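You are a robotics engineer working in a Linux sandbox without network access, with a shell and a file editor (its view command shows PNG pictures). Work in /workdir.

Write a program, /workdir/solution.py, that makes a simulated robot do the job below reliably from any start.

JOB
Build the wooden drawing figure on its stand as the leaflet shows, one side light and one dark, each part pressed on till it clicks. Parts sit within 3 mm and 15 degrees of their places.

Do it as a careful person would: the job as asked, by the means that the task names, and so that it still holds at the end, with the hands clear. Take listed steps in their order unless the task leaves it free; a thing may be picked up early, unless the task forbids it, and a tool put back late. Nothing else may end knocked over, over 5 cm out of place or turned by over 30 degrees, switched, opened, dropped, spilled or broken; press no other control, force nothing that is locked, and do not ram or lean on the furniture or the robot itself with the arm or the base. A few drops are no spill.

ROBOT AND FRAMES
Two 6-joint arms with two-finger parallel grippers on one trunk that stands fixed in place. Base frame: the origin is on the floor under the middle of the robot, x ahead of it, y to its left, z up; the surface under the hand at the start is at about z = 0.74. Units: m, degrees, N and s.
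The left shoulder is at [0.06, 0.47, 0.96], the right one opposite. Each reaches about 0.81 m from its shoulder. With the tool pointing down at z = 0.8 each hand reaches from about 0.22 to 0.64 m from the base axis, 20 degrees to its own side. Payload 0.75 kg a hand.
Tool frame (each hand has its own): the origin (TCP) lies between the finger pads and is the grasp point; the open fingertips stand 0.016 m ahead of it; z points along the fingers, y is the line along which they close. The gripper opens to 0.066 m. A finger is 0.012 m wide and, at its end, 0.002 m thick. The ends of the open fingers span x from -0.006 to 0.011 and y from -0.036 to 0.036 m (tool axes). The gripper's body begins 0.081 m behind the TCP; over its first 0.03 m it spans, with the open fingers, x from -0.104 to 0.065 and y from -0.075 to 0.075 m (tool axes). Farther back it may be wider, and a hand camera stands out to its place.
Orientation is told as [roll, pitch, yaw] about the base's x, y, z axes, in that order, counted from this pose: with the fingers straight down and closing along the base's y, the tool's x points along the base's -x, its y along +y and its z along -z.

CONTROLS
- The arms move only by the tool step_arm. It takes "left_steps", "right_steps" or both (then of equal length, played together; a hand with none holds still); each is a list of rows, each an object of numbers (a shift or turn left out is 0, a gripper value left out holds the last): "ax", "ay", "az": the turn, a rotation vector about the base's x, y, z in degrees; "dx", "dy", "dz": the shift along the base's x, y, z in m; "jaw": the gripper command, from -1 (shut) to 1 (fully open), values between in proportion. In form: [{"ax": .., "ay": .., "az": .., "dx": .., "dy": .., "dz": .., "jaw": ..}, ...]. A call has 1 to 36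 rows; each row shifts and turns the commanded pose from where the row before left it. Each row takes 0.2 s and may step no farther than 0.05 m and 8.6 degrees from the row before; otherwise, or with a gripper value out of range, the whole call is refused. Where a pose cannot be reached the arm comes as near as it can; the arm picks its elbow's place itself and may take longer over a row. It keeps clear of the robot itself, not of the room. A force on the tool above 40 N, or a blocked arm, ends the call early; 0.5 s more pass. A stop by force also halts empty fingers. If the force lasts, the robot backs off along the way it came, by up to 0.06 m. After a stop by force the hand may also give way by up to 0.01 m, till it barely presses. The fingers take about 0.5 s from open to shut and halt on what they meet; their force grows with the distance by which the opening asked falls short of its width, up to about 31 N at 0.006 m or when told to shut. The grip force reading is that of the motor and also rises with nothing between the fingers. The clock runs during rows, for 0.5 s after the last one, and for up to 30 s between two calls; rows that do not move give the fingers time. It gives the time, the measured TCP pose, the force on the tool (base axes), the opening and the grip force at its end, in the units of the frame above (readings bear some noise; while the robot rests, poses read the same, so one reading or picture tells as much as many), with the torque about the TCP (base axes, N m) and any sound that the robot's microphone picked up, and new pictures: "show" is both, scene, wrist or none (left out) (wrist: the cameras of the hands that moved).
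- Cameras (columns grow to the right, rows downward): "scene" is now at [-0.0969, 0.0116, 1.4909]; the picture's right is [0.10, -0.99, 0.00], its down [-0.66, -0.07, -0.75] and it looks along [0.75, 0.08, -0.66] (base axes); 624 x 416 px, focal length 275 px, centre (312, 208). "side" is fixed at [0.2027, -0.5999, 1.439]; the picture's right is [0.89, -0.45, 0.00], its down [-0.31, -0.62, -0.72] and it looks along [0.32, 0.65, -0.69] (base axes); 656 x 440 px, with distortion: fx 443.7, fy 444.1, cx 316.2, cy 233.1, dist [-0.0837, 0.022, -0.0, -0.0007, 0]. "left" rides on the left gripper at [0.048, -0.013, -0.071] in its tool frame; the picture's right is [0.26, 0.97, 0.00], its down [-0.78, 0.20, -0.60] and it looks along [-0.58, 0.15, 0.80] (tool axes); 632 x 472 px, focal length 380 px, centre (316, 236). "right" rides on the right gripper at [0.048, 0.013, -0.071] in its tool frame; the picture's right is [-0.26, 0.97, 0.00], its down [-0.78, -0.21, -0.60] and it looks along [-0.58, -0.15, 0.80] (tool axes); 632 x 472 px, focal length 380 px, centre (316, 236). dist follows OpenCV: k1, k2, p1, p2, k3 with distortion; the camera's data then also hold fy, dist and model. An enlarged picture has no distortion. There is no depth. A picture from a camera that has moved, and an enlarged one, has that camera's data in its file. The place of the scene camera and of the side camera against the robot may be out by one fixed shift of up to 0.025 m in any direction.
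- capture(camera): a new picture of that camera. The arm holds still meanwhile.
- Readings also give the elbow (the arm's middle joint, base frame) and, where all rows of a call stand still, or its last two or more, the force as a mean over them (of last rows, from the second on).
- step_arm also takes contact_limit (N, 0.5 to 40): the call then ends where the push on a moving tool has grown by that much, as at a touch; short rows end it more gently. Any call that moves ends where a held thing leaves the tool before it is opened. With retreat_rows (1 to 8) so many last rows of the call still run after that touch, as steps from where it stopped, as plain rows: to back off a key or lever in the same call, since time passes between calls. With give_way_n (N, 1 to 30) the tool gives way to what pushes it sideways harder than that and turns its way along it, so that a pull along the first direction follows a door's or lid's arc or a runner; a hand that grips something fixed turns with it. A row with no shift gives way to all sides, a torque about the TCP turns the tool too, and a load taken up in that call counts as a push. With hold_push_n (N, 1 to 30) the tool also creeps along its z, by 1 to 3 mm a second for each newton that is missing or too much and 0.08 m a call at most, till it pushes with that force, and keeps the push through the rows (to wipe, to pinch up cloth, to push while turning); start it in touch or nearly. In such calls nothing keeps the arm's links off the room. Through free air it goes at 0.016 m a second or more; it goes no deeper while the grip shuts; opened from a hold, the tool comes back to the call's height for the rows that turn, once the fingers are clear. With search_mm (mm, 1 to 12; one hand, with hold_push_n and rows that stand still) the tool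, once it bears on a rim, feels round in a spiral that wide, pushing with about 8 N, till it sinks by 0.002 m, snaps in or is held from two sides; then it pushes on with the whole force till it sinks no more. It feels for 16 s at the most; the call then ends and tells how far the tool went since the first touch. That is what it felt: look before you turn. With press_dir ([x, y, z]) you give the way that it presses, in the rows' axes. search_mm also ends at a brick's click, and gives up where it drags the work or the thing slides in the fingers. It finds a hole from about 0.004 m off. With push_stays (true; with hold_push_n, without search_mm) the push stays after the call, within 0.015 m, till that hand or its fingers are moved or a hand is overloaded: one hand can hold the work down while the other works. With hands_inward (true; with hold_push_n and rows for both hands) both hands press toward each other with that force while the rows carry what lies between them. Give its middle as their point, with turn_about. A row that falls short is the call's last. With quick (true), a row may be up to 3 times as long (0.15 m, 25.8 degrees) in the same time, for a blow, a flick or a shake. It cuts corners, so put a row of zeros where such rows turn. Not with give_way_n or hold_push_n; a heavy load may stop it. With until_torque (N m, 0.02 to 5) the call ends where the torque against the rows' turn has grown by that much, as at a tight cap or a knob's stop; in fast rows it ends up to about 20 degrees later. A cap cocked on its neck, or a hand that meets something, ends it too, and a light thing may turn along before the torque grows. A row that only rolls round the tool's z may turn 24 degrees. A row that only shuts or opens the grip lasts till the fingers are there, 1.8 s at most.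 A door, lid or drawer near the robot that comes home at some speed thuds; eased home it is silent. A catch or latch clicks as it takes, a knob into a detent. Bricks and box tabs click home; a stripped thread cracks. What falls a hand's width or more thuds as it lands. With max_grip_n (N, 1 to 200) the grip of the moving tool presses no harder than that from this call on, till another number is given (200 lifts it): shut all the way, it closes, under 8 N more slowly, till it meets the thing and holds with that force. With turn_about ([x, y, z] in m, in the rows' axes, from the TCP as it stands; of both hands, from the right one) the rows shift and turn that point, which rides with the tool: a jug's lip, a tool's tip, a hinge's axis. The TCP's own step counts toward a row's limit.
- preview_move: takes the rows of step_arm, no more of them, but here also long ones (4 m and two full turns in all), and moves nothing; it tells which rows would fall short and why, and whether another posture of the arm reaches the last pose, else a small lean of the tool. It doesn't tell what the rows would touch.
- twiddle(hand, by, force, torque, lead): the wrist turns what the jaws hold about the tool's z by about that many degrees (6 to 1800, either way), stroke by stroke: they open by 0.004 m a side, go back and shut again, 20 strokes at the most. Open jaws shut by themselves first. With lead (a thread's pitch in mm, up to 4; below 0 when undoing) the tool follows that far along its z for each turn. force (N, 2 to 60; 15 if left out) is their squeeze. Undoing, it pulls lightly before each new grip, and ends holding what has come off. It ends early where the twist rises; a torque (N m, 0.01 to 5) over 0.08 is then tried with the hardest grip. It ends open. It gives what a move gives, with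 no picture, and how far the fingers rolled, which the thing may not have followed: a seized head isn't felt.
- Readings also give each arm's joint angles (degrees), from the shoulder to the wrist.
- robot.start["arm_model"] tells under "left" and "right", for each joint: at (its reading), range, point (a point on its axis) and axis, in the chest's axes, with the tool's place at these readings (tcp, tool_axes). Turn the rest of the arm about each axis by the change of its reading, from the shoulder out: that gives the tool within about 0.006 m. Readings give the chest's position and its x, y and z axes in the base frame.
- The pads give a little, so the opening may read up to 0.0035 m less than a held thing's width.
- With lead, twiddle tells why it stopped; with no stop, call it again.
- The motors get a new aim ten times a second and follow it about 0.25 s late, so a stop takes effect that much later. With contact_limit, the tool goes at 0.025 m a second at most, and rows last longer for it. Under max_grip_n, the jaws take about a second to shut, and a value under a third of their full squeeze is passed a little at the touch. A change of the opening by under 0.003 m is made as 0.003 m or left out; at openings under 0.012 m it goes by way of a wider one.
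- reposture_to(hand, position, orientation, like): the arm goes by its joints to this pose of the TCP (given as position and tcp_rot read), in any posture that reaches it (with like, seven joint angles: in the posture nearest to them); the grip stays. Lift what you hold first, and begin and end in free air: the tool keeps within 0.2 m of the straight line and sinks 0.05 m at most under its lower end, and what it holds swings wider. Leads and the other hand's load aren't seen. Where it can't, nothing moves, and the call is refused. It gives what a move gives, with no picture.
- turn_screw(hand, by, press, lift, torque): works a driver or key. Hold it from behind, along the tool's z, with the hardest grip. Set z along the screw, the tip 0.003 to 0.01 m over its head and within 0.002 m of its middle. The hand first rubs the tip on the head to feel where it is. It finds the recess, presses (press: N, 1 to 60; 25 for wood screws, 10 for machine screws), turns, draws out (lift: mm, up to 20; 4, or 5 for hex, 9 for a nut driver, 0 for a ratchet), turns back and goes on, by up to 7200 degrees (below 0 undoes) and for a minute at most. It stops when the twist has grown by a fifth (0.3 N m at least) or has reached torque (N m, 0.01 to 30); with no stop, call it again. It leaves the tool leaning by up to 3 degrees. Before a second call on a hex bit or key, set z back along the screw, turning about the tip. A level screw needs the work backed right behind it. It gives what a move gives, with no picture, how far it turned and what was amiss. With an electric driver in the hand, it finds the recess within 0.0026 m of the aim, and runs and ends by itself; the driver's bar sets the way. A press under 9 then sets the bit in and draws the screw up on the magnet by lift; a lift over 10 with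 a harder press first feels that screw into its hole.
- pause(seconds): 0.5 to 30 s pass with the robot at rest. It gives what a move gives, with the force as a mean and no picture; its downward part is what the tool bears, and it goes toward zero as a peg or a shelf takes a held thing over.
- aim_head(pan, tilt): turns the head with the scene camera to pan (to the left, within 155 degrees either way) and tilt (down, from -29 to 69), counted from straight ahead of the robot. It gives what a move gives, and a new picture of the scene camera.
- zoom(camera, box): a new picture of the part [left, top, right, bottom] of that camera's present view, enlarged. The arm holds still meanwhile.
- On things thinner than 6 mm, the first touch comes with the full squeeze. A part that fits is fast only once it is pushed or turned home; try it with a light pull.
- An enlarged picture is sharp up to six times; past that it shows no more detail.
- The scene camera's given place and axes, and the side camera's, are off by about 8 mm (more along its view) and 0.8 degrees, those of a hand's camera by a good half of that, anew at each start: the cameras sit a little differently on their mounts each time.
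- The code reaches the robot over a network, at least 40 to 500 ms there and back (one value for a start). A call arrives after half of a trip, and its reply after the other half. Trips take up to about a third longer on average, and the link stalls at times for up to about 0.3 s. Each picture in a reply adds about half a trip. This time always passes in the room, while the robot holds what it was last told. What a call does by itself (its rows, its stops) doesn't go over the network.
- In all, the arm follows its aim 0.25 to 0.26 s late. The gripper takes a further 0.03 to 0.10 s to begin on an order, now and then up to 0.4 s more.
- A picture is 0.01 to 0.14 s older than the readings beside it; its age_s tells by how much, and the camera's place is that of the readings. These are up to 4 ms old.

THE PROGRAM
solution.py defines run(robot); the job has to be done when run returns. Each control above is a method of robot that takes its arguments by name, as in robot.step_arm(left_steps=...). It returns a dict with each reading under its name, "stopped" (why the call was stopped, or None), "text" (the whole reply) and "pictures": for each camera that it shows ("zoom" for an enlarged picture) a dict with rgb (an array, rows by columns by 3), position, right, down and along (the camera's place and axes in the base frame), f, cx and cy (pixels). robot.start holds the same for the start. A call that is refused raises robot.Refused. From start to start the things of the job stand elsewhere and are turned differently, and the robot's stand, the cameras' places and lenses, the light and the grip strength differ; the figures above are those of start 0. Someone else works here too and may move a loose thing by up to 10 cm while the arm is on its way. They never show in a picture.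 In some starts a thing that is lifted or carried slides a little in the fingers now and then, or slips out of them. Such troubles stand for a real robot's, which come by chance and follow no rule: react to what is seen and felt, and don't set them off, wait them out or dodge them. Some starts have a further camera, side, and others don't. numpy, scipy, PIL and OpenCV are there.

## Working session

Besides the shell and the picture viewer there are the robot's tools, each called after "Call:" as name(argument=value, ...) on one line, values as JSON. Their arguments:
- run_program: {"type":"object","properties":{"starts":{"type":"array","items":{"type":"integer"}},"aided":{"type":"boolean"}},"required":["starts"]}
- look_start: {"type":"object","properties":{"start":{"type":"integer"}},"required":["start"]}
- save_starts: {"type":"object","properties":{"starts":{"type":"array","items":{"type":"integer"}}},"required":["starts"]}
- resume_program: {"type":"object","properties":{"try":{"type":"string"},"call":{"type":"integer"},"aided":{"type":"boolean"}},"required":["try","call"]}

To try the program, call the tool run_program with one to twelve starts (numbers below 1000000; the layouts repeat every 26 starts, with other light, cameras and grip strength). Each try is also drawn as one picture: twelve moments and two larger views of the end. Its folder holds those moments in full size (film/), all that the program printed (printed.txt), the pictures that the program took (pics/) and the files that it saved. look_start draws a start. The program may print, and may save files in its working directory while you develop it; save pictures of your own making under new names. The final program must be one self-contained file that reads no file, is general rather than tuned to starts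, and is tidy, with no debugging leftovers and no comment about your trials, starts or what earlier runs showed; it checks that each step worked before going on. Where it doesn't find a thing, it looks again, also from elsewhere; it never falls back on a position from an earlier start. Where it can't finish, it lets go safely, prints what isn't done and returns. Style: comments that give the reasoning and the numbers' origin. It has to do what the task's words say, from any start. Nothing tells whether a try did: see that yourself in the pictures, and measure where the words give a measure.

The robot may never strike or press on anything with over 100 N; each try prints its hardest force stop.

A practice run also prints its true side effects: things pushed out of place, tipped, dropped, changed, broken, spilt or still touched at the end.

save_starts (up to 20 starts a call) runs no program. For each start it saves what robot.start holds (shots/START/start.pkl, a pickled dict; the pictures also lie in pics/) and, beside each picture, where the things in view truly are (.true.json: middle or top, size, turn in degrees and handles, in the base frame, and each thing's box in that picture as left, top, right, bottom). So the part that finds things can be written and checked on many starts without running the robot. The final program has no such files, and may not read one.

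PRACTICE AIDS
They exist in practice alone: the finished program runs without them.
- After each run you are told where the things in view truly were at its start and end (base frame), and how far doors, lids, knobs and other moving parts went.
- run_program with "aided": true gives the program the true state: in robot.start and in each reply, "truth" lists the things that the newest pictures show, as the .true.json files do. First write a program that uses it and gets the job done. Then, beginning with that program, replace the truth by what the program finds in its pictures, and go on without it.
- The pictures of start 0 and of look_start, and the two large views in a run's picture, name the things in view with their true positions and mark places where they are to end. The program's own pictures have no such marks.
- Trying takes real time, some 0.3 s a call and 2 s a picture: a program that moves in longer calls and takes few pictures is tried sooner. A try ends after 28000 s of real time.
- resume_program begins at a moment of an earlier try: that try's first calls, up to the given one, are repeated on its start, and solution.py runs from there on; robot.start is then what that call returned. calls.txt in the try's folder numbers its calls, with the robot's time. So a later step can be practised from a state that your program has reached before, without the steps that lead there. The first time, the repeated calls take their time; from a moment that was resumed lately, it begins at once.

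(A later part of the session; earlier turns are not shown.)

```bash
cd /workdir && cat src/i_work.py src/z_debug.py e8.py e7.py dev.py t1.py build.sh rawv.py mkstates.py
```

```text
# ---------------------------------------------------------------------------
# Handling the parts
# ---------------------------------------------------------------------------

class Worker(Foreman):
    """Takes parts, puts them down and presses them on."""

    def take(self, name, step):
        arm, thing = step.arm, self.things[name]
        thing.T, opening = step.start, min(step.width + CLEARANCE, STROKE)

        def goal():
            return self.obstacles(thing).backed_off(thing.T @ step.grip, opening)[0]
        self.travel(arm, lookout(goal()))
        planned = goal()
        view, hand, _ = self.look(arm, 0.025)
        if thing.score < 0.65:
            self.take_stock(TopView([view], [hand]))
            self.spent[name].append((arm.name, planned))
        far, turned = gap(planned, goal())
        if self.things.get(name) is not thing or thing.score < 0.45 or far > 0.012 or turned > 12 * DEG:
            return False
        arm.jaws(opening)
        for back in (0.03, 0.012, 0, 0, 0):
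            self.checked(arm.reach(goal() @ shift(0, 0, -back)))
            if back != 0.012:
                self.look(arm, 0)
            miss = (inv(goal()) @ arm.where())[:3, 3]
            log("miss", miss / MM, rotvec(inv(goal()) @ arm.where()) / DEG, "tips", self.obstacles().tips(arm.where(), arm.opening) / MM, arm.bias / MM)
            if (np.abs(miss) < np.multiply((2.5, 2.5, 1.5), MM)).all():
                break
        arm.jaws(0)
        arm.step([{}])
        log("closed", arm.opening / MM, step.width / MM)
        # The pads centre and square the part; along their faces it stays as it lay.
        slip = inv(arm.where()) @ thing.T @ step.grip
        arm.grip = shift(slip[0, 3], 0, slip[2, 3]) @ ry(rotvec(slip)[1]) @ inv(step.grip)
        arm.load, arm.source = self.things.pop(name), arm.T
        if name == "stand":
            arm.weight = 5.9
        self.checked(arm.glide([hover(arm.T, 0.02), hover(arm.T, 0.05)]))
        self.look_in_hand(arm)
        return True

    def look_in_hand(self, arm):
        view, hand = self.hand_view(arm)
        part = Thing(arm.load.name, hand.T @ arm.grip)
        slack = Slack([part], hand.T @ shift(0, 0, 0.008), (3, 1.5, 3), (4, 10, 3))
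        fit([view], [part], [slack], (5, 4, 3, 2, 1, 1), [hand])
        if part.score > 0.5:
            arm.grip = inv(hand.T) @ part.T
        log("held", view, [part], [hand], slack.used[:3] / MM, slack.used[3:] / DEG, arm.opening / MM)

    def let_go(self, arm, T):
        """Opens the hand a little, leaving its load at T, and draws it back."""
        thing, arm.load, arm.weight = arm.load, None, 0.0
        thing.T, self.things[thing.name] = T, thing
        arm.jaws(min(arm.opening + 9 * MM, STROKE))
        arm.step([{}])
        self.checked(arm.glide([arm.T @ shift(0, 0, -0.025), lookout(arm.T)]))
        return thing

    def put(self, step):
        arm = step.arm

        def goal():
            T = step.goal @ inv(arm.grip)
            return hover(T, max(0, -self.obstacles().tips(T, arm.opening)))
        self.travel(arm, hover(goal(), 0.04))
        self.look(arm, 0.02)
        self.checked(arm.reach(hover(goal(), 0.012)))
        self.look(arm, 0)
        self.checked(arm.reach(hover(goal(), -2 * MM), 0.2))
        log("put down", (arm.where() @ arm.grip - step.goal)[:3, 3] / MM, arm.force)
        if arm.weight:
            arm.weight = 0.0
            arm.glide([arm.reading(hover(goal(), -1 * MM))], 0.2)
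        T = arm.where() @ arm.grip
        thing = self.let_go(arm, shift(*T[:2, 3] - step.goal[:2, 3], 0) @ step.goal)
        view, hand, _ = self.look(arm, 0.01)
        if thing.score < 0.65:
            self.take_stock(TopView([view], [hand]))

    def post_watcher(self, arm, point):
        """Brings a hand to where it sees a joint from the front and its own side, nearly level. Tells whether it can."""
        options = list(itertools.product((0.24, 0.30), (25, 40, 55), (12, 22, 34)))
        ways = [far * np.array([-np.sin(a * DEG) * np.cos(e * DEG), arm.side * np.cos(a * DEG) * np.cos(e * DEG), np.sin(e * DEG)])
                for far, a, e in options]
        costs = [((a - 35) / 20) ** 2 + ((e - 12) / 15) ** 2 + 5 * far for far, a, e in options]
        T = self.obstacles(arm).vantage(arm, point, ways, costs)
        if T is None:
            return False
        self.go(arm, T)
        return bool(self.look(arm, 0.04)[2])

    def hand_zoom(self, arm, view, point):
        """An enlarged picture of the 0.15 m around a point in a hand's view."""
        pixel, depth = view.project(point)
        size = view.size * min(0.15 * view.f / depth / view.size[0], 1)
        corner = np.clip(pixel - size / 2, 0, view.size - size)
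        return self.hand_view(arm, self.robot.zoom(camera=arm.name, box=[*corner.tolist(), *(corner + size).tolist()])["pictures"]["zoom"])[0]

    def sight(self, arm, watcher, seat, reach):
        """Measures the held part against the figure, from all sides that can see the joint."""
        point = seat[:3, 3] + 0.015 * UP
        views = [self.scene_zoom(point)]
        if watcher:
            whole = View(self.robot.start["pictures"][watcher.name])
            whole.T = watcher.where() @ watcher.camera
            views.append(self.hand_zoom(watcher, whole, point))
        own, hand = self.hand_view(arm)
        part = Thing(arm.load.name, hand.T @ arm.grip)
        rig, hole = [own, hand, part], shift(*part.T[:3, 3])
        figure = [thing for thing in self.figure if thing.name == "stand" or abs(thing.centre[2] - point[2]) < 0.12]
        slacks = [Slack([view], shift(*point), 4, turns) for view, turns in zip(views, (0.3, 1.5))]
        if reach:
            for view, slack in zip(views, slacks):
                slack.move(np.r_[-search(view, figure, [hand, part], 0.008), 0, 0, 0])
            fit(views, figure, slacks, (3, 2, 1.5), [hand, part])
            across = np.vstack([view.T[:3, :2].T for view in views])
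            found = np.concatenate([search(view, [part], [hand, *figure], reach) @ view.T[:3, :2] for view in views])
            change = shift(*np.linalg.solve(across.T @ across + 0.02 * np.eye(3), across.T @ found))
            for member in rig:
                member.T = change @ member.T
        slacks += [Slack(rig, hole, 5, 2.5), Slack([part], hand.T @ shift(0, 0, 0.008), (1.5, 0.7, 1.5), (2, 4, 2))]
        spread = fit(views + [own], figure + [part], slacks, (4, 3, 2, 1.5, 1, 0.7) if reach else (2.5, 1.5, 1, 0.7), [hand])
        arm.seen_at(hand.T)
        arm.grip = inv(hand.T) @ part.T
        self.scene_fix = shift(*slacks[0].used[:3]) @ self.scene_fix
        if watcher:
            watcher.seen_at(views[1].T @ inv(watcher.camera))
        miss = inv(seat) @ part.T
        for view in views + [own]:
            log("  ", view, figure + [part], [hand])
        log("sight", miss[:3, 3] / MM, rotvec(miss) / DEG, "sigma", np.sqrt(np.diag(spread))[-12:-9] / MM * 10, "inhand", slacks[-1].used[:3] / MM,
            slacks[-1].used[3:] / DEG, "off", arm.off / MM, rotvec(arm.askew) / DEG)
        return miss

    def mount(self, step):
        arm, seat = step.arm, step.goal
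        self.travel(arm, entry(seat @ inv(arm.grip)))
        watcher = self.other(arm)
        if not self.post_watcher(watcher, seat[:3, 3]):
            watcher = None
        self.sight(arm, watcher, seat, 0.015)

        def lower(height, **options):
            reply = arm.reach(seat @ shift(0, 0, height) @ inv(arm.grip), 0.25, **options)
            miss = (inv(seat) @ arm.where() @ arm.grip)[:3, 3]
            log("lower", height / MM, miss / MM, arm.force, arm.bias / MM)
            return miss
        for _ in range(3):
            lower(0.026)
            lower(0.020)
            self.sight(arm, watcher, seat, 0)
            lower(0.015)
            lower(0.0105)
            miss = self.sight(arm, watcher, seat, 0)
            if np.linalg.norm(miss[:2, 3]) < 1.5 * MM:
                break
        lower(0.005)
        lower(0.0)
        self.press(arm, watcher, seat)

    def press(self, arm, watcher, seat):
        def tell(*words):
            log(*words, (inv(seat) @ arm.where() @ arm.grip)[:3, 3] / MM, arm.force, arm.opening / MM)
        self.sight(arm, watcher, seat, 0)
        way, q = arm.last
        for push in (3, 6, 9, 12, 15, 18, 22):
            reply = arm.drive([q + arm.lag(q, way, push)], 0.2)
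            tell("push", push)
            if "click" in reply["text"]:
                break
        arm.drive([q + arm.lag(q, 0)], 0.3)
        self.sight(arm, watcher, seat, 0)
        thing = self.let_go(arm, seat)
        self.built.append(thing.name)
import pickle, time, sys, re
np.set_printoptions(precision=2, suppress=True, linewidth=200)
_N = [0]; _T0 = time.time(); _CALLS = [0]; _TRUTH = {}; _LOG = open('log.txt', 'w'); _RAW = open('raw.txt', 'w')
def _draw(v, things, screens=()):
    im = np.clip(v.rgb[:, :, ::-1], 0, 255).astype(np.uint8).copy()
    o = Outline(v, things, screens)
    if len(o.places):
        d, s = o.find(.0008)
        for p, a, b, sc in zip(o.pixels, d, s, o.scale):
            cv2.circle(im, tuple(np.round(p * 8).astype(int)), 7, (255, 255, 0) if b > .3 and abs(a) < max(.0005, 1 / sc) else (255, 0, 255), -1, cv2.LINE_AA, 3)
    return im
def _short(n): return ''.join(w[:2] for w in n.split()) if 'fore' not in n else n[:2] + 'fa'
def log(*words):
    out = []; words = list(words)
    while words:
        w = words.pop(0)
        if isinstance(w, View):
            things, screens = words.pop(0), words.pop(0); _N[0] += 1
            im = _draw(w, things, screens); cv2.putText(im, '%d' % _N[0], (5, 30), 0, 1, (0, 255, 255), 2)
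            cv2.imwrite('d%03d.jpg' % _N[0], im)
            pickle.dump((_CALLS[0], w.T, [(t.name, t.T) for t in things], [(t.name, t.T) for t in screens]), open('d%03d.pkl' % _N[0], 'wb'))
            out.append('d%03d' % _N[0] + ' ' + ' '.join('%s:%.2f' % (_short(t.name), t.score) for t in things if t.seen > 10))
        elif isinstance(w, (float, np.floating)): out.append('%.2f' % w)
        elif isinstance(w, np.ndarray): out.append('[' + ' '.join('%.1f' % x for x in w.ravel()) + ']')
        else: out.append(str(w))
    print('c%d %ds %dp' % (_CALLS[0], time.time() - _T0, time.process_time()), *out, file=_LOG, flush=True)
class Spy:
    def __init__(s, robot): s._r = robot; s.start = robot.start; s.Refused = robot.Refused
    def __getattr__(s, n):
        def f(**k):
            r = getattr(s._r, n)(**k); _CALLS[0] += 1
            for t in r.get('truth', []): _TRUTH[t['name']] = t
            print('#%d' % _CALLS[0], n, {a: ('%d rows' % len(b), np.round(np.sum([[w.get(x, 0) for x in ('dx', 'dy', 'dz')] for w in b], 0), 4).tolist(), b[-1].get('jaw')) if a.endswith('steps') else b for a, b in k.items()}, '\n' + r['text'], file=_RAW, flush=True)
            extra = [l for l in r['text'].split('\n') if not re.match(r'((left|right) joints allow a turn about the tool.s z of|time_s|(left|right)_(position|tcp_rot|force|mean force|moment|mean moment|finger_gap|grasp_force|joint angles|elbow)|chest (position|axes)|head pan, tilt):', l)]
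            if n in ('step_arm', 'reposture_to') and (r['stopped'] or extra): log('reply', n, r['stopped'], extra)
            return r
        return f
import ctypes, glob, os
cv2.setNumThreads(1)
for _f in glob.glob(os.path.dirname(np.__file__) + '/../*.libs/*openblas*'):
    for _n in ('scipy_openblas_set_num_threads64_', 'scipy_openblas_set_num_threads'):
        try: getattr(ctypes.CDLL(_f), _n)(1)
        except Exception: pass
def run(robot):
    c = Worker(Spy(robot)); c.begin()
    c.site = c.choose_site(); c.placed = c.site is c.things['stand'].T
    log('site', c.site[:3, 3] / MM, c.placed)
    try:
      for name in ([] if c.placed else ['stand']) + ORDER[:3]:
        for k in range(6):
            if name not in c.things: c.survey()
            if name not in c.things: c.seek([name])
            nm, st = c.next_step(name)
            log('STEP', nm, st.arm.name, st.cost, st.final, st.rough, (st.goal @ st.grip)[:3, 2] * 10, (st.goal @ st.grip)[:3, 0] * 10)
            if not c.take(nm, st): continue
            if st.final and nm != 'stand': c.mount(st)
            else: c.put(st)
            if st.final: break
        if name == 'stand': c.placed = True
    except Setback as e: print('setback', e)
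def dump(c, name='state.pkl'):
    pickle.dump(dict(things={n: t.T for n, t in c.things.items()}, board=c.board.T, clutter=c.clutter, fix=c.scene_fix, built=c.built,
        arms={a.name: dict(camera=a.camera, off=a.off, askew=a.askew, aim=a.aim, q=a.q) for a in c.arms}), open(name, 'wb'))
def run(robot):
    c = Cell(Spy(robot)); c.begin(); dump(c)
    name = 'light shin'
    thing = c.things[name]; goal = c.things['stand'].T @ seat_of(name)
    p = Planner(c.arms, thing, goal[None], c.obstacles(thing), c.spent, Obstacles(c.board, c.figure, c.clutter)); step = p.direct()
    arm = step.arm
    log('aim', arm.aim / DEG, arm.q / DEG, c.obstacles().route(arm, arm.joints(lookout(step.take), anyhow=True)))
    c.travel(arm, lookout(step.take))
    log('aim', arm.aim / DEG, arm.q / DEG)
import glob,json,pickle,os,sys,time
for _f in sorted(glob.glob('/workdir/src/[a-y]_*.py')): exec(compile(open(_f).read(),_f,'exec'))
from mont import mont
np.set_printoptions(precision=2,suppress=True,linewidth=200)
def load(f):
    p=json.load(open(f[:-4]+'.json')); p['rgb']=cv2.imread(f)[:,:,::-1].copy(); return p
def draw(v,things,screens=(),gain=1,k=1):
    im=cv2.resize(np.clip(v.rgb[:,:,::-1]*gain,0,255).astype(np.uint8),None,fx=k,fy=k)
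    o=Outline(v,things,screens)
    if len(o.places):
        d,s=o.find(.0008)
        for p,a,b,sc in zip(o.pixels,d,s,o.scale): cv2.circle(im,tuple(np.round(((p+.5)*k-.5)*8).astype(int)),8,(255,255,0) if b>.3 and abs(a)<max(.0005,1/sc) else (255,0,255),-1,cv2.LINE_AA,3)
    return im
class Fake:
    def __init__(s,start): s.start=pickle.load(open(f'/workdir/shots/{start%26 if start%26<20 else 0}/start.pkl','rb'))
def cell(path):
    d=pickle.load(open(path,'rb')); s=int(path.split('start')[1].split('/')[0])
    c=Worker(Fake(s)); c.things={n:Thing(n,T) for n,T in d['things'].items()}; c.clutter=d['clutter']; c.built=d['built']; c.scene_fix=d['fix']
    c.board=Board(d['board'])
    for a in c.arms:
        for k,v in d['arms'][a.name].items(): setattr(a,k,v)
        a.T=a.tool(a.q)
        if path.startswith("states"): a.note_pose(c.home(a)); a.aim=a.q
    return c
from dev import *
for s in map(int,sys.argv[1:]):
  c=cell(f'states/start{s}/state.pkl'); out=[]; t0=time.time(); n=0
  for name in ORDER:
    if name not in c.things: c.things[name]=Thing(name,shift(.4,.36 if 'light' in name else -.36+.05*len(c.things)%2*0,TABLE)@RESTS[name][0])
  c.site=c.choose_site(); c.placed=c.site is c.things['stand'].T
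  def do(nm,st,tag=''):
    t=c.things[nm]; out.append('%s%s:%s%.0f%s'%(tag,''.join(w[:2] for w in nm.split()),st.arm.name[0],st.cost,'' if st.final else '>(%.2f,%.2f,%s%s)'%(*st.goal[:2,3],'u' if st.goal[2,2]>.9 else 'l','R' if st.rough else '')))
    t.T=st.goal
    if not st.final: c.moved.add(nm)
  for name in ([] if c.placed else ['stand'])+ORDER:
    if name=='light shin':
        while (nm:=c.hemmed_in()):
            st=c.detour(nm); c.moved.add(nm)
            if st: do(nm,st,'H')
    for k in range(8):
        try: nm,st=c.next_step(name)
        except Setback as e: out.append('FAIL '+str(e)); c.things[name].T=c.site@seat_of(name); break
        do(nm,st)
        if st.final: break
    else: out.append('LOOP'); c.things[name].T=c.site@seat_of(name)
    if name=='stand': c.placed=True
    else: c.built.append(name)
  print(s,'%.0fs'%(time.time()-t0),c.site[:2,3],len(out),' '.join(out),flush=True)
#!/bin/sh
# build.sh [extra.py]: development build with the debug hooks
cd /workdir; cat src/[a-z]_*.py $1 > solution.py; python3 -c "import ast;ast.parse(open('solution.py').read())"
import re,sys
t=open(sys.argv[1]+'/raw.txt').read().split('\n#'); a,b_=int(sys.argv[2]),int(sys.argv[3]); s=sys.argv[4]
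for b in t:
    m=re.match(r'#?(\d+) (\w+) (.*)',b)
    n=int(m[1])
    if a<=n<=b_:
        g=lambda k: (re.search(k+r': (.*)',b) or ['',''])[1]
        print(n,g('time_s'),m[2][:4],m[3][:62].ljust(62),g(s+'_position'),g(s+'_tcp_rot'),g(s+'_force'),g(s+'_moment'),g(s+'_finger_gap'),g(s+'_joint angles') if len(sys.argv)>5 else '',g('heard'))
from dev import *
from st import T as TR
for s,run in [(s,'012' if s in (1,4) else '004') for s in map(int,sys.argv[1:])]:
    V=[View(load(f)) for f in sorted(glob.glob(f'runs/{run}_start{s}/pics/*zoom.png'))]
    board=TopView(V).find_board(); level(V,board); top=TopView(V); F=top.find(['stand']+ORDER,board)
    m=np.median([t.centre-TR[s]['weighted figure stand' if n=='stand' else n]['centre'] for n,t in F.items() if n!='stand'],0)*(1,1,0); B=shift(*-m)
    d={n:t.centre-TR[s]['weighted figure stand' if n=='stand' else n]['centre']-m for n,t in F.items()}
    print(s,'missing',[n for n in ORDER if n not in F],' '.join('%s:%.2f/%.2f/%d,%d/%d'%(n,t.score,t.merit,np.linalg.norm(d[n][:2])/MM,d[n][2]/MM,angle(t.T[:3,2],UP)/DEG-TR[s]['weighted figure stand' if n=='stand' else n]['tilt']) for n,t in F.items() if t.merit<1.4 or np.linalg.norm(d[n])>.009))
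    os.makedirs(f'states/start{s}',exist_ok=True)
    c=Cell(Fake(s))
    pickle.dump(dict(things={n:B@t.T for n,t in F.items()},board=B@board.T,clutter=apply(B,top.clutter(board,F.values())),fix=np.eye(4),built=[],
      arms={a.name:dict(aim=a.joints(c.home(a)),q=a.joints(c.home(a))) for a in c.arms}),open(f'states/start{s}/state.pkl','wb'))
```

```bash
cd /workdir && ls runs/022_start4 | head -50; python3 rawv.py runs/022_start4 56 84 left j; tail -30 runs/022_start4/log.txt | cut -c1-260
```

```text
calls.txt
d001.jpg
d001.pkl
d002.jpg
d002.pkl
d003.jpg
d003.pkl
d004.jpg
d004.pkl
d005.jpg
d005.pkl
d006.jpg
d006.pkl
d007.jpg
d007.pkl
d008.jpg
d008.pkl
d009.jpg
d009.pkl
d010.jpg
d010.pkl
d011.jpg
d011.pkl
d012.jpg
d012.pkl
d013.jpg
d013.pkl
d014.jpg
d014.pkl
d015.jpg
d015.pkl
d016.jpg
d016.pkl
d017.jpg
d017.pkl
d018.jpg
d018.pkl
d019.jpg
d019.pkl
d020.jpg
d020.pkl
d021.jpg
d021.pkl
d022.jpg
d022.pkl
d023.jpg
d023.pkl
d024.jpg
d024.pkl
d025.jpg
56  zoom {'camera': 'scene', 'box': [219.14332050185726, 176.4307004067       
57  zoom {'camera': 'right', 'box': [213.85269933087886, 40.59617024023       
58  capt {'camera': 'left'}                                                   
59 127.2 step {'left_steps': ('3 rows', [-0.0092, -0.0011, -0.0097], None)}  [0.4527, 0.0945, 0.8026] [0.0, -44.6, -90.8] [2.4, -1.4, 3.6] [0.04, 0.11, -0.08] 0.0425 [30.8, 40.5, 0.0, 92.4, 65.1, 42.2, -109.0] 
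60 128.4 step {'left_steps': ('2 rows', [0.0068, -0.0007, 0.0001], None)}    [0.4519, 0.094, 0.7976] [-0.3, -44.6, -90.7] [-9.3, 5.3, 4.8] [0.1, 0.01, 0.03] 0.0425 [30.8, 41.2, 0.0, 92.4, 65.7, 42.0, -109.7] 
61  zoom {'camera': 'scene', 'box': [219.1521130166053, 176.42768028691       
62  zoom {'camera': 'right', 'box': [214.50264742848057, 41.47482025677       
63  capt {'camera': 'left'}                                                   
64 131.3 step {'left_steps': ('3 rows', [-0.0001, 0.0033, -0.0077], None)}   [0.4527, 0.0931, 0.7936] [0.9, -45.3, -92.0] [-0.2, 0.5, 5.3] [0.17, 0.04, 0.1] 0.0425 [30.8, 41.9, 0.0, 92.4, 67.4, 41.8, -112.5] 
65 132.5 step {'left_steps': ('2 rows', [-0.0025, 0.002, -0.008], None)}     [0.4529, 0.0935, 0.7888] [1.1, -45.5, -92.1] [0.4, -1.2, 6.4] [0.1, 0.04, 0.03] 0.0425 [30.7, 42.5, 0.0, 92.5, 68.6, 41.5, -113.8] 
66  zoom {'camera': 'scene', 'box': [219.16461909904268, 176.4122544100       
67  zoom {'camera': 'right', 'box': [214.97538895502962, 42.46633082168       
68  capt {'camera': 'left'}                                                   
69 135.0 step {'left_steps': ('1 rows', [-0.0022, 0.0019, -0.0061], None)}   [0.4529, 0.0936, 0.7885] [1.0, -45.6, -91.9] [-0.7, 0.2, 8.2] [-0.08, 0.02, -0.17] 0.0425 [30.7, 42.5, 0.0, 92.6, 68.7, 41.5, -113.9] 
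70 136.0 step {'left_steps': ('1 rows', [-0.0023, 0.0019, -0.006], None)}    [0.4529, 0.0936, 0.7883] [0.7, -45.7, -91.6] [-1.8, 0.7, 12.2] [-0.02, 0.11, -0.14] 0.0425 [30.6, 42.6, 0.0, 92.6, 68.9, 41.6, -113.8] snap
71 136.9 step {'left_steps': ('1 rows', [-0.0023, 0.002, -0.006], None)}     [0.4528, 0.0936, 0.7882] [0.7, -45.7, -91.6] [1.7, -0.9, 17.3] [0.14, 0.34, -0.22] 0.0425 [30.6, 42.6, 0.0, 92.6, 69.0, 41.6, -113.9] 
72 137.9 step {'left_steps': ('1 rows', [-0.0024, 0.002, -0.0059], None)}    [0.4529, 0.0936, 0.7882] [0.6, -45.8, -91.4] [-1.1, 1.3, 22.3] [0.17, 0.39, -0.2] 0.0425 [30.6, 42.6, 0.0, 92.6, 69.0, 41.6, -113.8] 
73 138.9 step {'left_steps': ('1 rows', [-0.0025, 0.002, -0.0059], None)}    [0.4528, 0.0937, 0.7882] [0.3, -45.7, -91.1] [-6.6, 3.3, 24.3] [-0.12, 0.36, -0.23] 0.0425 [30.6, 42.6, 0.0, 92.5, 68.8, 41.6, -113.4] 
74 139.9 step {'left_steps': ('1 rows', [-0.0025, 0.0021, -0.0059], None)}   [0.4528, 0.0937, 0.7881] [0.2, -45.7, -90.9] [-3.2, 0.8, 29.5] [-0.06, 0.4, -0.42] 0.0425 [30.6, 42.6, 0.0, 92.6, 69.0, 41.6, -113.4] 
75 141.1 step {'left_steps': ('2 rows', [-0.0034, 0.0028, -0.0077], None)}   [0.4529, 0.0938, 0.7881] [0.0, -45.6, -90.6] [-6.8, 4.1, 34.9] [0.0, 0.58, -0.36] 0.0425 [30.6, 42.6, 0.0, 92.5, 68.8, 41.6, -113.1] 
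76 142.8 step {'left_steps': ('5 rows', [0.0193, -0.0192, 0.0527], None)}    [0.4526, 0.0935, 0.7881] [0.2, -45.6, -91.1] [-0.6, -0.1, -1.3] [-0.01, 0.03, 0.15] 0.0425 [30.6, 42.6, 0.0, 92.5, 68.7, 41.7, -113.3] 
77  zoom {'camera': 'scene', 'box': [219.1623757908904, 176.39271134474       
78  zoom {'camera': 'right', 'box': [215.12490170533096, 43.13270688716       
79  capt {'camera': 'left'}                                                   
80 145.5 step {'left_steps': ('1 rows', [0, 0, 0], 0.5606060606060606)}      [0.4524, 0.094, 0.7882] [0.6, -45.4, -91.7] [-0.3, 0.4, 0.6] [-0.09, 0.08, -0.08] 0.0518 [30.6, 42.5, 0.0, 92.4, 68.1, 41.7, -113.2] pop
81 146.5 step {'left_steps': ('1 rows', [0, 0, 0], None)}                    [0.4525, 0.094, 0.7883] [0.6, -45.3, -91.7] [-0.2, 0.1, 0.0] [-0.12, 0.08, -0.11] 0.0518 [30.7, 42.5, 0.0, 92.4, 68.1, 41.7, -113.2] 
82 148.9 step {'left_steps': ('8 rows', [-0.0003, 0.0641, 0.0479], None)}    [0.4544, 0.1555, 0.8327] [0.6, -45.4, -91.7] [10.1, -5.8, -5.2] [-0.01, 0.02, 0.24] 0.0515 [23.5, 33.2, 0.0, 100.1, 63.8, 47.1, -114.0] 
c55 220s 62p lower 20.00 [0.1 0.1 19.8] [-9.5 4.9 3.0] [0.5 -0.0 0.4]
c58 225s 62p    d019 st:0.80 lifo:0.62
c58 225s 62p    d020 st:0.80 lifo:0.62
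c58 225s 62p    d021 st:0.80 lifo:0.62
c58 225s 62p sight [-0.2 0.4 19.3] [-0.1 0.0 -0.6] sigma [0.7 0.9 0.5] inhand [0.0 -0.0 0.1] [0.4 -0.1 0.3] off [-3.0 3.6 -2.5] [-1.7 0.2 -0.4]
c59 228s 62p lower 15.00 [-0.2 0.4 15.2] [2.4 -1.4 3.6] [0.4 -0.1 0.3]
c60 229s 63p lower 10.50 [0.4 -0.6 10.2] [-9.3 5.3 4.8] [0.6 0.0 0.4]
c63 234s 63p    d022 st:0.79 lifo:0.60
c63 234s 63p    d023 st:0.79 lifo:0.60
c63 234s 63p    d024 st:0.79 lifo:0.60
c63 234s 63p sight [-0.6 -0.6 9.9] [-0.7 0.5 0.3] sigma [0.8 0.8 0.5] inhand [-0.0 -0.0 0.1] [0.2 0.6 -0.6] off [-3.1 3.9 -2.6] [-1.7 0.2 -0.4]
c64 236s 63p lower 5.00 [1.2 0.2 6.2] [-0.2 0.5 5.3] [0.5 0.6 -0.1]
c65 239s 63p lower 0.00 [0.8 0.4 1.4] [0.4 -1.2 6.4] [0.4 1.0 -0.8]
c68 244s 63p    d025 st:0.76 lifo:0.64
c68 244s 63p    d026 st:0.76 lifo:0.64
c68 244s 63p    d027 st:0.76 lifo:0.64
c68 244s 63p sight [-0.6 0.0 0.6] [0.6 2.9 1.2] sigma [1.6 0.8 0.7] inhand [-0.1 0.2 0.3] [-0.7 3.4 -0.2] off [-3.3 4.0 -3.2] [-2.2 0.1 -0.8]
c69 247s 63p push 3 [0.0 0.4 0.5] [-0.7 0.2 8.2] 42.50
c70 248s 63p reply step_arm None ['heard: snap']
c70 248s 63p push 6 [0.0 0.3 0.3] [-1.8 0.7 12.2] 42.50
c71 250s 63p push 9 [0.0 0.2 0.2] [1.7 -0.9 17.3] 42.50
c72 253s 63p push 12 [0.0 0.3 0.2] [-1.1 1.3 22.3] 42.50
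c73 255s 63p push 15 [-0.1 0.2 0.1] [-6.6 3.3 24.3] 42.50
c74 257s 63p push 18 [-0.1 0.2 0.0] [-3.2 0.8 29.5] 42.50
c75 260s 63p push 22 [-0.3 0.2 -0.0] [-6.8 4.1 34.9] 42.50
c79 269s 64p    d028 st:0.77 lifo:0.69
c79 269s 64p    d029 st:0.77 lifo:0.69
c79 269s 64p    d030 st:0.77 lifo:0.69
c79 269s 64p sight [-0.4 -0.3 0.0] [-0.4 1.6 1.0] sigma [1.5 0.8 0.7] inhand [-0.1 -0.1 -0.1] [0.0 -1.7 -0.5] off [-3.0 4.0 -3.2] [-1.5 0.4 -0.4]
c80 272s 64p reply step_arm None ['heard: pop']
```

```bash
cd /workdir && cat > solution.py <<'EOF'
import numpy as np
def run(robot):
    def tell(tag, r):
        z = robot.zoom(camera="scene", box=[219,176,323,245])
        t = [t for t in z['truth'] if t['name'] in ('light foot','weighted figure stand')]
        print(tag, r.get('left_position'), r.get('left_force'), r.get('left_finger_gap'), [l for l in r['text'].split('\n') if 'heard' in l], t)
    print(robot.start.keys())
    tell('start', robot.start)
    tell('open1', robot.step_arm(left_steps=[{'jaw': 0.56}]))
    tell('wait', robot.step_arm(left_steps=[{}]))
    tell('unpush', robot.step_arm(left_steps=[dict(dx=.0045, dy=-.004, dz=.012)]))
    tell('back', robot.step_arm(left_steps=[dict(dy=.02, dz=.02)]*2))
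EOF
sed -n 66,84p runs/022_start4/calls.txt | cut -c1-200
```

```text
66 132.8 s zoom
67 133.2 s zoom
68 133.6 s capture
69 135.0 s step_arm
70 136.0 s step_arm
71 136.9 s step_arm
72 137.9 s step_arm
73 138.9 s step_arm
74 139.9 s step_arm
75 141.1 s step_arm
76 142.8 s step_arm
77 143.1 s zoom
78 143.5 s zoom
79 143.9 s capture
80 145.5 s step_arm
81 146.5 s step_arm
82 148.9 s step_arm
```

Call:
resume_program(try="022_start4", call=70, aided=true)

```text
start 4: the program ran to its end; ended at 143 s after 9 calls; force stops 0; side effects: none; picture: runs/023_start4/film.png
truly, at the start (base frame, m): weighted figure stand middle [0.462, 0.07, 0.83], turned -90.0 degrees; light foot middle [0.348, 0.091, 0.758], turned -30.0 degrees; light shin middle [0.276, 0.313, 0.749], turned 112.0 degrees; light thigh middle [0.461, 0.21, 0.759], turned 131.0 degrees; dark foot middle [0.364, -0.023, 0.758], turned -10.0 degrees; dark shin middle [0.358, -0.073, 0.757], turned 19.0 degrees; dark thigh middle [0.324, -0.189, 0.759], turned 162.0 degrees; hips middle [0.562, 0.096, 0.764], turned 89.0 degrees; chest middle [0.442, -0.283, 0.755], turned 171.0 degrees; head middle [0.527, 0.29, 0.772], turned -90.0 degrees; light upper arm middle [0.587, 0.017, 0.748], turned -50.0 degrees; light forearm middle [0.412, 0.322, 0.755], turned -14.0 degrees; light hand middle [0.349, 0.346, 0.755], turned 24.0 degrees; dark upper arm middle [0.428, -0.046, 0.757], turned -46.0 degrees; dark forearm middle [0.467, -0.099, 0.755], turned -2.0 degrees; dark hand middle [0.61, 0.095, 0.746], turned 132.0 degrees
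truly, at the end (base frame, m): weighted figure stand middle [0.462, 0.07, 0.83], turned -89.0 degrees; light foot middle [0.451, 0.089, 0.781], turned -89.0 degrees; light shin middle [0.276, 0.313, 0.749], turned 112.0 degrees; light thigh middle [0.461, 0.209, 0.759], turned 131.0 degrees; dark foot middle [0.364, -0.023, 0.758], turned -10.0 degrees; dark shin middle [0.358, -0.073, 0.757], turned 19.0 degrees; dark thigh middle [0.324, -0.189, 0.759], turned 162.0 degrees; hips middle [0.562, 0.096, 0.764], turned 89.0 degrees; chest middle [0.442, -0.283, 0.755], turned 171.0 degrees; head middle [0.527, 0.29, 0.772], turned -90.0 degrees; light upper arm middle [0.587, 0.017, 0.748], turned -50.0 degrees; light forearm middle [0.412, 0.322, 0.755], turned -14.0 degrees; light hand middle [0.349, 0.346, 0.755], turned 23.0 degrees; dark upper arm middle [0.428, -0.046, 0.757], turned -46.0 degrees; dark forearm middle [0.467, -0.099, 0.755], turned -2.0 degrees; dark hand middle [0.61, 0.095, 0.746], turned 132.0 degrees
dict_keys(['stopped', 'text', 'time_s', 'left_position', 'left_tcp_rot', 'left_force', 'left_moment', 'left_finger_gap', 'left_grasp_force', 'left_joint angles', 'left_elbow', 'right_position', 'right_tcp_rot', 'right_force', 'right_moment', 'right_finger_gap', 'right_grasp_force', 'right_joint angles', 'right_elbow', "left joints allow a turn about the tool's z of", 'chest position', 'chest axes', 'head pan, tilt', 'heard', 'truth', 'pictures', 'arm_model'])
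start [0.4528, 0.0936, 0.7882] [-2.9, -0.5, 11.6] 0.0425 ['heard: snap'] [{'name': 'weighted figure stand', 'centre': [0.462, 0.07, 0.83], 'size': [0.11, 0.11, 0.162], 'yaw': -90.0, 'tilt': 0, 'foot_top_z': [0.749, 0.911]}, {'name': 'light foot', 'centre': [0.452, 0.089, 0.781], 'size': [0.018, 0.044, 0.024], 'yaw': -89.0, 'tilt': 1, 'foot_top_z': [0.769, 0.794]}]
open1 [0.4527, 0.0934, 0.7884] [-1.4, 0.2, -0.6] 0.0515 [] [{'name': 'weighted figure stand', 'centre': [0.462, 0.07, 0.83], 'size': [0.11, 0.11, 0.162], 'yaw': -90.0, 'tilt': 0, 'foot_top_z': [0.749, 0.911]}, {'name': 'light foot', 'centre': [0.452, 0.089, 0.781], 'size': [0.018, 0.044, 0.024], 'yaw': -89.0, 'tilt': 0, 'foot_top_z': [0.769, 0.793]}]
wait [0.4527, 0.0934, 0.7884] [-1.9, 0.7, 1.4] 0.0515 [] [{'name': 'weighted figure stand', 'centre': [0.462, 0.07, 0.83], 'size': [0.11, 0.11, 0.162], 'yaw': -90.0, 'tilt': 0, 'foot_top_z': [0.749, 0.911]}, {'name': 'light foot', 'centre': [0.452, 0.089, 0.781], 'size': [0.018, 0.044, 0.024], 'yaw': -89.0, 'tilt': 0, 'foot_top_z': [0.769, 0.793]}]
unpush [0.4527, 0.0944, 0.7881] [-6.7, 3.0, 5.5] 0.0515 [] [{'name': 'weighted figure stand', 'centre': [0.462, 0.07, 0.83], 'size': [0.11, 0.11, 0.162], 'yaw': -90.0, 'tilt': 0, 'foot_top_z': [0.749, 0.911]}, {'name': 'light foot', 'centre': [0.452, 0.089, 0.781], 'size': [0.018, 0.044, 0.024], 'yaw': -89.0, 'tilt': 0, 'foot_top_z': [0.769, 0.793]}]
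back [0.4549, 0.1362, 0.8144] [9.6, -5.0, -6.7] 0.0515 [] [{'name': 'weighted figure stand', 'centre': [0.462, 0.07, 0.83], 'size': [0.11, 0.11, 0.162], 'yaw': -89.0, 'tilt': 0, 'foot_top_z': [0.749, 0.911]}, {'name': 'light foot', 'centre': [0.451, 0.089, 0.781], 'size': [0.018, 0.044, 0.024], 'yaw': -89.0, 'tilt': 0, 'foot_top_z': [0.769, 0.793]}]
```

```bash
cd /workdir && cat > solution.py <<'EOF'
import numpy as np
def run(robot):
    def tell(tag, r):
        z = robot.zoom(camera="scene", box=[219,176,323,245])
        t = [(t['centre'],t['yaw'],t['tilt'],t['foot_top_z']) for t in z['truth'] if t['name'] in ('light foot',)]
        print(tag, r.get('left_position'), r.get('left_force'), r.get('left_moment'), r.get('left_finger_gap'), r.get('heard'), z.get('heard'), t)
    tell('start', robot.start)
    tell('wait', robot.step_arm(left_steps=[{}]))
    tell('wait', robot.step_arm(left_steps=[{}]*10))
    tell('open1', robot.step_arm(left_steps=[{'jaw': 0.56}]))
    tell('wait', robot.step_arm(left_steps=[{}]))
    tell('back', robot.step_arm(left_steps=[dict(dy=.02, dz=.02)]*2))
EOF
```

```text
(no output)
```

Call:
resume_program(try="022_start4", call=76, aided=true)

```text
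start 4: the program ran to its end; ended at 152 s after 11 calls; force stops 0; side effects: none; picture: runs/024_start4/film.png
truly, at the start (base frame, m): weighted figure stand middle [0.462, 0.07, 0.83], turned -90.0 degrees; light foot middle [0.348, 0.091, 0.758], turned -30.0 degrees; light shin middle [0.276, 0.313, 0.749], turned 112.0 degrees; light thigh middle [0.461, 0.21, 0.759], turned 131.0 degrees; dark foot middle [0.364, -0.023, 0.758], turned -10.0 degrees; dark shin middle [0.358, -0.073, 0.757], turned 19.0 degrees; dark thigh middle [0.324, -0.189, 0.759], turned 162.0 degrees; hips middle [0.562, 0.096, 0.764], turned 89.0 degrees; chest middle [0.442, -0.283, 0.755], turned 171.0 degrees; head middle [0.527, 0.29, 0.772], turned -90.0 degrees; light upper arm middle [0.587, 0.017, 0.748], turned -50.0 degrees; light forearm middle [0.412, 0.322, 0.755], turned -14.0 degrees; light hand middle [0.349, 0.346, 0.755], turned 24.0 degrees; dark upper arm middle [0.428, -0.046, 0.757], turned -46.0 degrees; dark forearm middle [0.467, -0.099, 0.755], turned -2.0 degrees; dark hand middle [0.61, 0.095, 0.746], turned 132.0 degrees
truly, at the end (base frame, m): weighted figure stand middle [0.462, 0.07, 0.83], turned -90.0 degrees; light foot middle [0.451, 0.089, 0.782], turned -90.0 degrees; light shin middle [0.276, 0.313, 0.749], turned 112.0 degrees; light thigh middle [0.461, 0.209, 0.759], turned 131.0 degrees; dark foot middle [0.364, -0.023, 0.758], turned -10.0 degrees; dark shin middle [0.358, -0.073, 0.757], turned 19.0 degrees; dark thigh middle [0.324, -0.189, 0.759], turned 162.0 degrees; hips middle [0.562, 0.096, 0.764], turned 89.0 degrees; chest middle [0.442, -0.283, 0.755], turned 171.0 degrees; head middle [0.527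, 0.29, 0.772], turned -90.0 degrees; light upper arm middle [0.587, 0.017, 0.748], turned -50.0 degrees; light forearm middle [0.412, 0.322, 0.755], turned -14.0 degrees; light hand middle [0.349, 0.346, 0.755], turned 24.0 degrees; dark upper arm middle [0.428, -0.046, 0.757], turned -46.0 degrees; dark forearm middle [0.467, -0.099, 0.755], turned -2.0 degrees; dark hand middle [0.61, 0.095, 0.746], turned 132.0 degrees
start [0.4526, 0.0935, 0.788] [-2.0, -1.5, -2.0] [0.01, 0.03, 0.17] 0.0425 None None [([0.452, 0.089, 0.781], -89.0, 1, [0.769, 0.794])]
wait [0.4525, 0.0936, 0.788] [-0.4, -1.4, -3.0] [-0.08, 0.03, 0.19] 0.0425 None None [([0.452, 0.089, 0.782], -89.0, 1, [0.77, 0.794])]
wait [0.4526, 0.0937, 0.7889] [-0.5, -0.2, -0.4] [-0.01, 0.01, 0.11] 0.0425 None None [([0.452, 0.089, 0.782], -90.0, 1, [0.77, 0.794])]
open1 [0.4529, 0.0935, 0.7891] [1.1, 0.1, 0.7] [0.04, 0.12, -0.1] 0.0515 None None [([0.451, 0.089, 0.782], -90.0, 3, [0.769, 0.795])]
wait [0.453, 0.0936, 0.7891] [-0.2, 0.0, 1.4] [0.0, 0.14, -0.05] 0.0515 None None [([0.451, 0.089, 0.782], -90.0, 3, [0.769, 0.795])]
back [0.4556, 0.1309, 0.8246] [8.9, -5.1, -6.2] [0.02, -0.13, 0.05] 0.0515 None None [([0.451, 0.089, 0.782], -90.0, 3, [0.769, 0.795])]
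```

```bash
cd /workdir && cat > solution.py <<'EOF'
import numpy as np
def run(robot):
    def tell(tag, r):
        z = robot.zoom(camera="scene", box=[219,176,323,245])
        t = [(t['centre'],t['yaw'],t['tilt'],t['foot_top_z']) for t in z['truth'] if t['name'] in ('light foot',)]
        print(tag, r.get('left_position'), r.get('left_tcp_rot'), r.get('left_mean force', r.get('left_force')), r.get('left_finger_gap'), r.get('heard'), z.get('heard'), t)
    tell('start', robot.start)
    for k in range(16):
        tell(k, robot.step_arm(left_steps=[dict(dx=.00075, dy=-.00065, dz=.002), {}, {}, {}]))
    for k in range(8):
        tell(k, robot.step_arm(left_steps=[dict(dx=-.0015, dy=.0013, dz=-.004), {}, {}, {}]))
EOF
```

```text
(no output)
```

Call:
resume_program(try="022_start4", call=70, aided=true)

```text
start 4: the program ran to its end; ended at 184 s after 49 calls; force stops 0; side effects: figure stand is still touched; figure light foot is still touched; picture: runs/025_start4/film.png
truly, at the start (base frame, m): weighted figure stand middle [0.462, 0.07, 0.83], turned -90.0 degrees; light foot middle [0.348, 0.091, 0.758], turned -30.0 degrees; light shin middle [0.276, 0.313, 0.749], turned 112.0 degrees; light thigh middle [0.461, 0.21, 0.759], turned 131.0 degrees; dark foot middle [0.364, -0.023, 0.758], turned -10.0 degrees; dark shin middle [0.358, -0.073, 0.757], turned 19.0 degrees; dark thigh middle [0.324, -0.189, 0.759], turned 162.0 degrees; hips middle [0.562, 0.096, 0.764], turned 89.0 degrees; chest middle [0.442, -0.283, 0.755], turned 171.0 degrees; head middle [0.527, 0.29, 0.772], turned -90.0 degrees; light upper arm middle [0.587, 0.017, 0.748], turned -50.0 degrees; light forearm middle [0.412, 0.322, 0.755], turned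 -14.0 degrees; light hand middle [0.349, 0.346, 0.755], turned 24.0 degrees; dark upper arm middle [0.428, -0.046, 0.757], turned -46.0 degrees; dark forearm middle [0.467, -0.099, 0.755], turned -2.0 degrees; dark hand middle [0.61, 0.095, 0.746], turned 132.0 degrees
truly, at the end (base frame, m): weighted figure stand middle [0.464, 0.07, 0.83], turned -91.0 degrees; light foot middle [0.454, 0.089, 0.781], turned -89.0 degrees; light shin middle [0.276, 0.313, 0.749], turned 112.0 degrees; light thigh middle [0.461, 0.21, 0.759], turned 131.0 degrees; dark foot middle [0.364, -0.023, 0.758], turned -10.0 degrees; dark shin middle [0.358, -0.073, 0.757], turned 19.0 degrees; dark thigh middle [0.324, -0.189, 0.759], turned 162.0 degrees; hips middle [0.562, 0.096, 0.764], turned 89.0 degrees; chest middle [0.442, -0.283, 0.755], turned 171.0 degrees; head middle [0.527, 0.29, 0.772], turned -90.0 degrees; light upper arm middle [0.587, 0.017, 0.748], turned -50.0 degrees; light forearm middle [0.412, 0.322, 0.755], turned -14.0 degrees; light hand middle [0.349, 0.346, 0.755], turned 23.0 degrees; dark upper arm middle [0.428, -0.046, 0.757], turned -46.0 degrees; dark forearm middle [0.467, -0.099, 0.755], turned -3.0 degrees; dark hand middle [0.61, 0.095, 0.746], turned 132.0 degrees
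([0.452, 0.089, 0.781], -89.0, 0, [0.769, 0.793])]
6 [0.4526, 0.094, 0.7878] [-0.6, -44.3, -90.9] [-5.94, 1.93, 3.64] 0.0425 None None [([0.452, 0.089, 0.781], -89.0, 1, [0.769, 0.793])]
7 [0.4527, 0.094, 0.7878] [-0.8, -44.1, -90.8] [-7.25, 2.83, 3.1] 0.0425 None None [([0.452, 0.089, 0.781], -89.0, 1, [0.769, 0.794])]
8 [0.4527, 0.094, 0.7879] [-1.1, -43.9, -90.6] [-6.78, 2.3, 1.62] 0.0425 None None [([0.452, 0.089, 0.781], -90.0, 1, [0.769, 0.794])]
9 [0.4527, 0.094, 0.788] [-1.3, -43.8, -90.4] [-5.93, 1.89, 0.09] 0.0425 None None [([0.452, 0.089, 0.781], -89.0, 1, [0.769, 0.794])]
10 [0.4531, 0.0939, 0.789] [-1.5, -43.7, -90.4] [-5.82, 3.34, 0.81] 0.0425 None None [([0.452, 0.089, 0.782], -90.0, 1, [0.77, 0.795])]
11 [0.4531, 0.094, 0.7892] [-1.9, -43.5, -90.1] [-7.73, 3.91, 0.0] 0.0425 None None [([0.452, 0.089, 0.783], -90.0, 2, [0.77, 0.795])]
12 [0.4531, 0.0941, 0.7894] [-2.1, -43.4, -90.0] [-6.22, 3.27, -1.36] 0.0425 None None [([0.452, 0.089, 0.783], -90.0, 2, [0.77, 0.796])]
13 [0.4534, 0.0938, 0.7901] [-2.3, -43.3, -89.9] [-6.53, 3.31, -2.01] 0.0425 None None [([0.452, 0.089, 0.784], -90.0, 2, [0.771, 0.796])]
14 [0.4534, 0.0937, 0.7906] [-2.6, -43.1, -89.8] [-8.82, 5.17, -1.05] 0.0425 None None [([0.452, 0.089, 0.784], -90.0, 2, [0.771, 0.797])]
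15 [0.4534, 0.0933, 0.7913] [-2.7, -43.0, -89.8] [-9.19, 5.48, -1.46] 0.0425 None None [([0.452, 0.089, 0.785], -90.0, 2, [0.772, 0.798])]
0 [0.4544, 0.0931, 0.7921] [-2.5, -43.2, -90.0] [-1.75, 2.2, 0.7] 0.0425 None None [([0.453, 0.088, 0.786], -90.0, 2, [0.773, 0.798])]
1 [0.455, 0.0927, 0.7924] [-1.9, -43.6, -90.4] [2.32, -0.07, 1.85] 0.0425 None None [([0.454, 0.088, 0.786], -90.0, 2, [0.773, 0.799])]
2 [0.4549, 0.0927, 0.7919] [-1.4, -43.9, -90.7] [2.39, -0.4, 3.18] 0.0425 None None [([0.454, 0.088, 0.785], -90.0, 1, [0.773, 0.798])]
3 [0.455, 0.0929, 0.7905] [-0.8, -44.2, -90.9] [2.11, -1.43, 3.77] 0.0425 None None [([0.454, 0.088, 0.784], -90.0, 1, [0.772, 0.796])]
4 [0.4548, 0.0931, 0.7888] [-0.4, -44.3, -91.1] [1.58, -1.3, 4.38] 0.0425 None None [([0.454, 0.088, 0.782], -89.0, 1, [0.77, 0.794])]
5 [0.4548, 0.093, 0.7886] [-0.1, -44.9, -91.2] [3.7, -2.4, 6.65] 0.0425 None None [([0.454, 0.088, 0.782], -89.0, 0, [0.77, 0.794])]
6 [0.4545, 0.0931, 0.788] [0.0, -45.2, -90.9] [4.25, -2.69, 9.32] 0.0425 snap None [([0.454, 0.088, 0.781], -89.0, 0, [0.769, 0.793])]
7 [0.4545, 0.0932, 0.788] [0.1, -45.6, -90.9] [4.57, -1.99, 11.79] 0.0425 None None [([0.454, 0.089, 0.781], -89.0, 0, [0.769, 0.793])]
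```

```bash
cd /workdir && head -9 runs/025_start4/printed.txt; cat runs/025_start4/calls.txt | tail -5; ls runs/025_start4
```

```text
start [0.4528, 0.0936, 0.7882] [0.7, -45.7, -91.6] [-2.9, -0.5, 11.6] 0.0425 snap None [([0.452, 0.089, 0.781], -89.0, 1, [0.769, 0.794])]
0 [0.4527, 0.0936, 0.7881] [0.4, -45.6, -91.3] [-4.69, 1.43, 11.41] 0.0425 None None [([0.452, 0.089, 0.781], -89.0, 1, [0.769, 0.794])]
1 [0.4527, 0.0936, 0.788] [0.0, -45.4, -90.9] [-5.86, 1.73, 10.56] 0.0425 None None [([0.452, 0.089, 0.781], -89.0, 1, [0.769, 0.793])]
2 [0.4527, 0.0936, 0.7879] [-0.3, -45.2, -90.7] [-7.07, 2.87, 9.45] 0.0425 None None [([0.452, 0.089, 0.781], -89.0, 0, [0.769, 0.793])]
3 [0.4527, 0.0936, 0.7879] [-0.3, -45.1, -90.7] [-4.43, 0.86, 7.82] 0.0425 None None [([0.452, 0.089, 0.781], -89.0, 0, [0.769, 0.793])]
4 [0.4526, 0.0939, 0.7878] [-0.5, -44.7, -90.8] [-6.49, 2.27, 6.51] 0.0425 pop None [([0.452, 0.089, 0.781], -89.0, 0, [0.769, 0.793])]
5 [0.4526, 0.094, 0.7878] [-0.6, -44.6, -90.8] [-5.07, 1.27, 5.25] 0.0425 None None [([0.452, 0.089, 0.781], -89.0, 0, [0.769, 0.793])]
6 [0.4526, 0.094, 0.7878] [-0.6, -44.3, -90.9] [-5.94, 1.93, 3.64] 0.0425 None None [([0.452, 0.089, 0.781], -89.0, 1, [0.769, 0.793])]
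7 [0.4527, 0.094, 0.7878] [-0.8, -44.1, -90.8] [-7.25, 2.83, 3.1] 0.0425 None None [([0.452, 0.089, 0.781], -89.0, 1, [0.769, 0.794])]
115 179.5 s zoom
116 181.2 s step_arm
117 181.5 s zoom
118 183.2 s step_arm
119 183.4 s zoom
calls.txt
film
film.png
pics
printed.txt
solution.py
```

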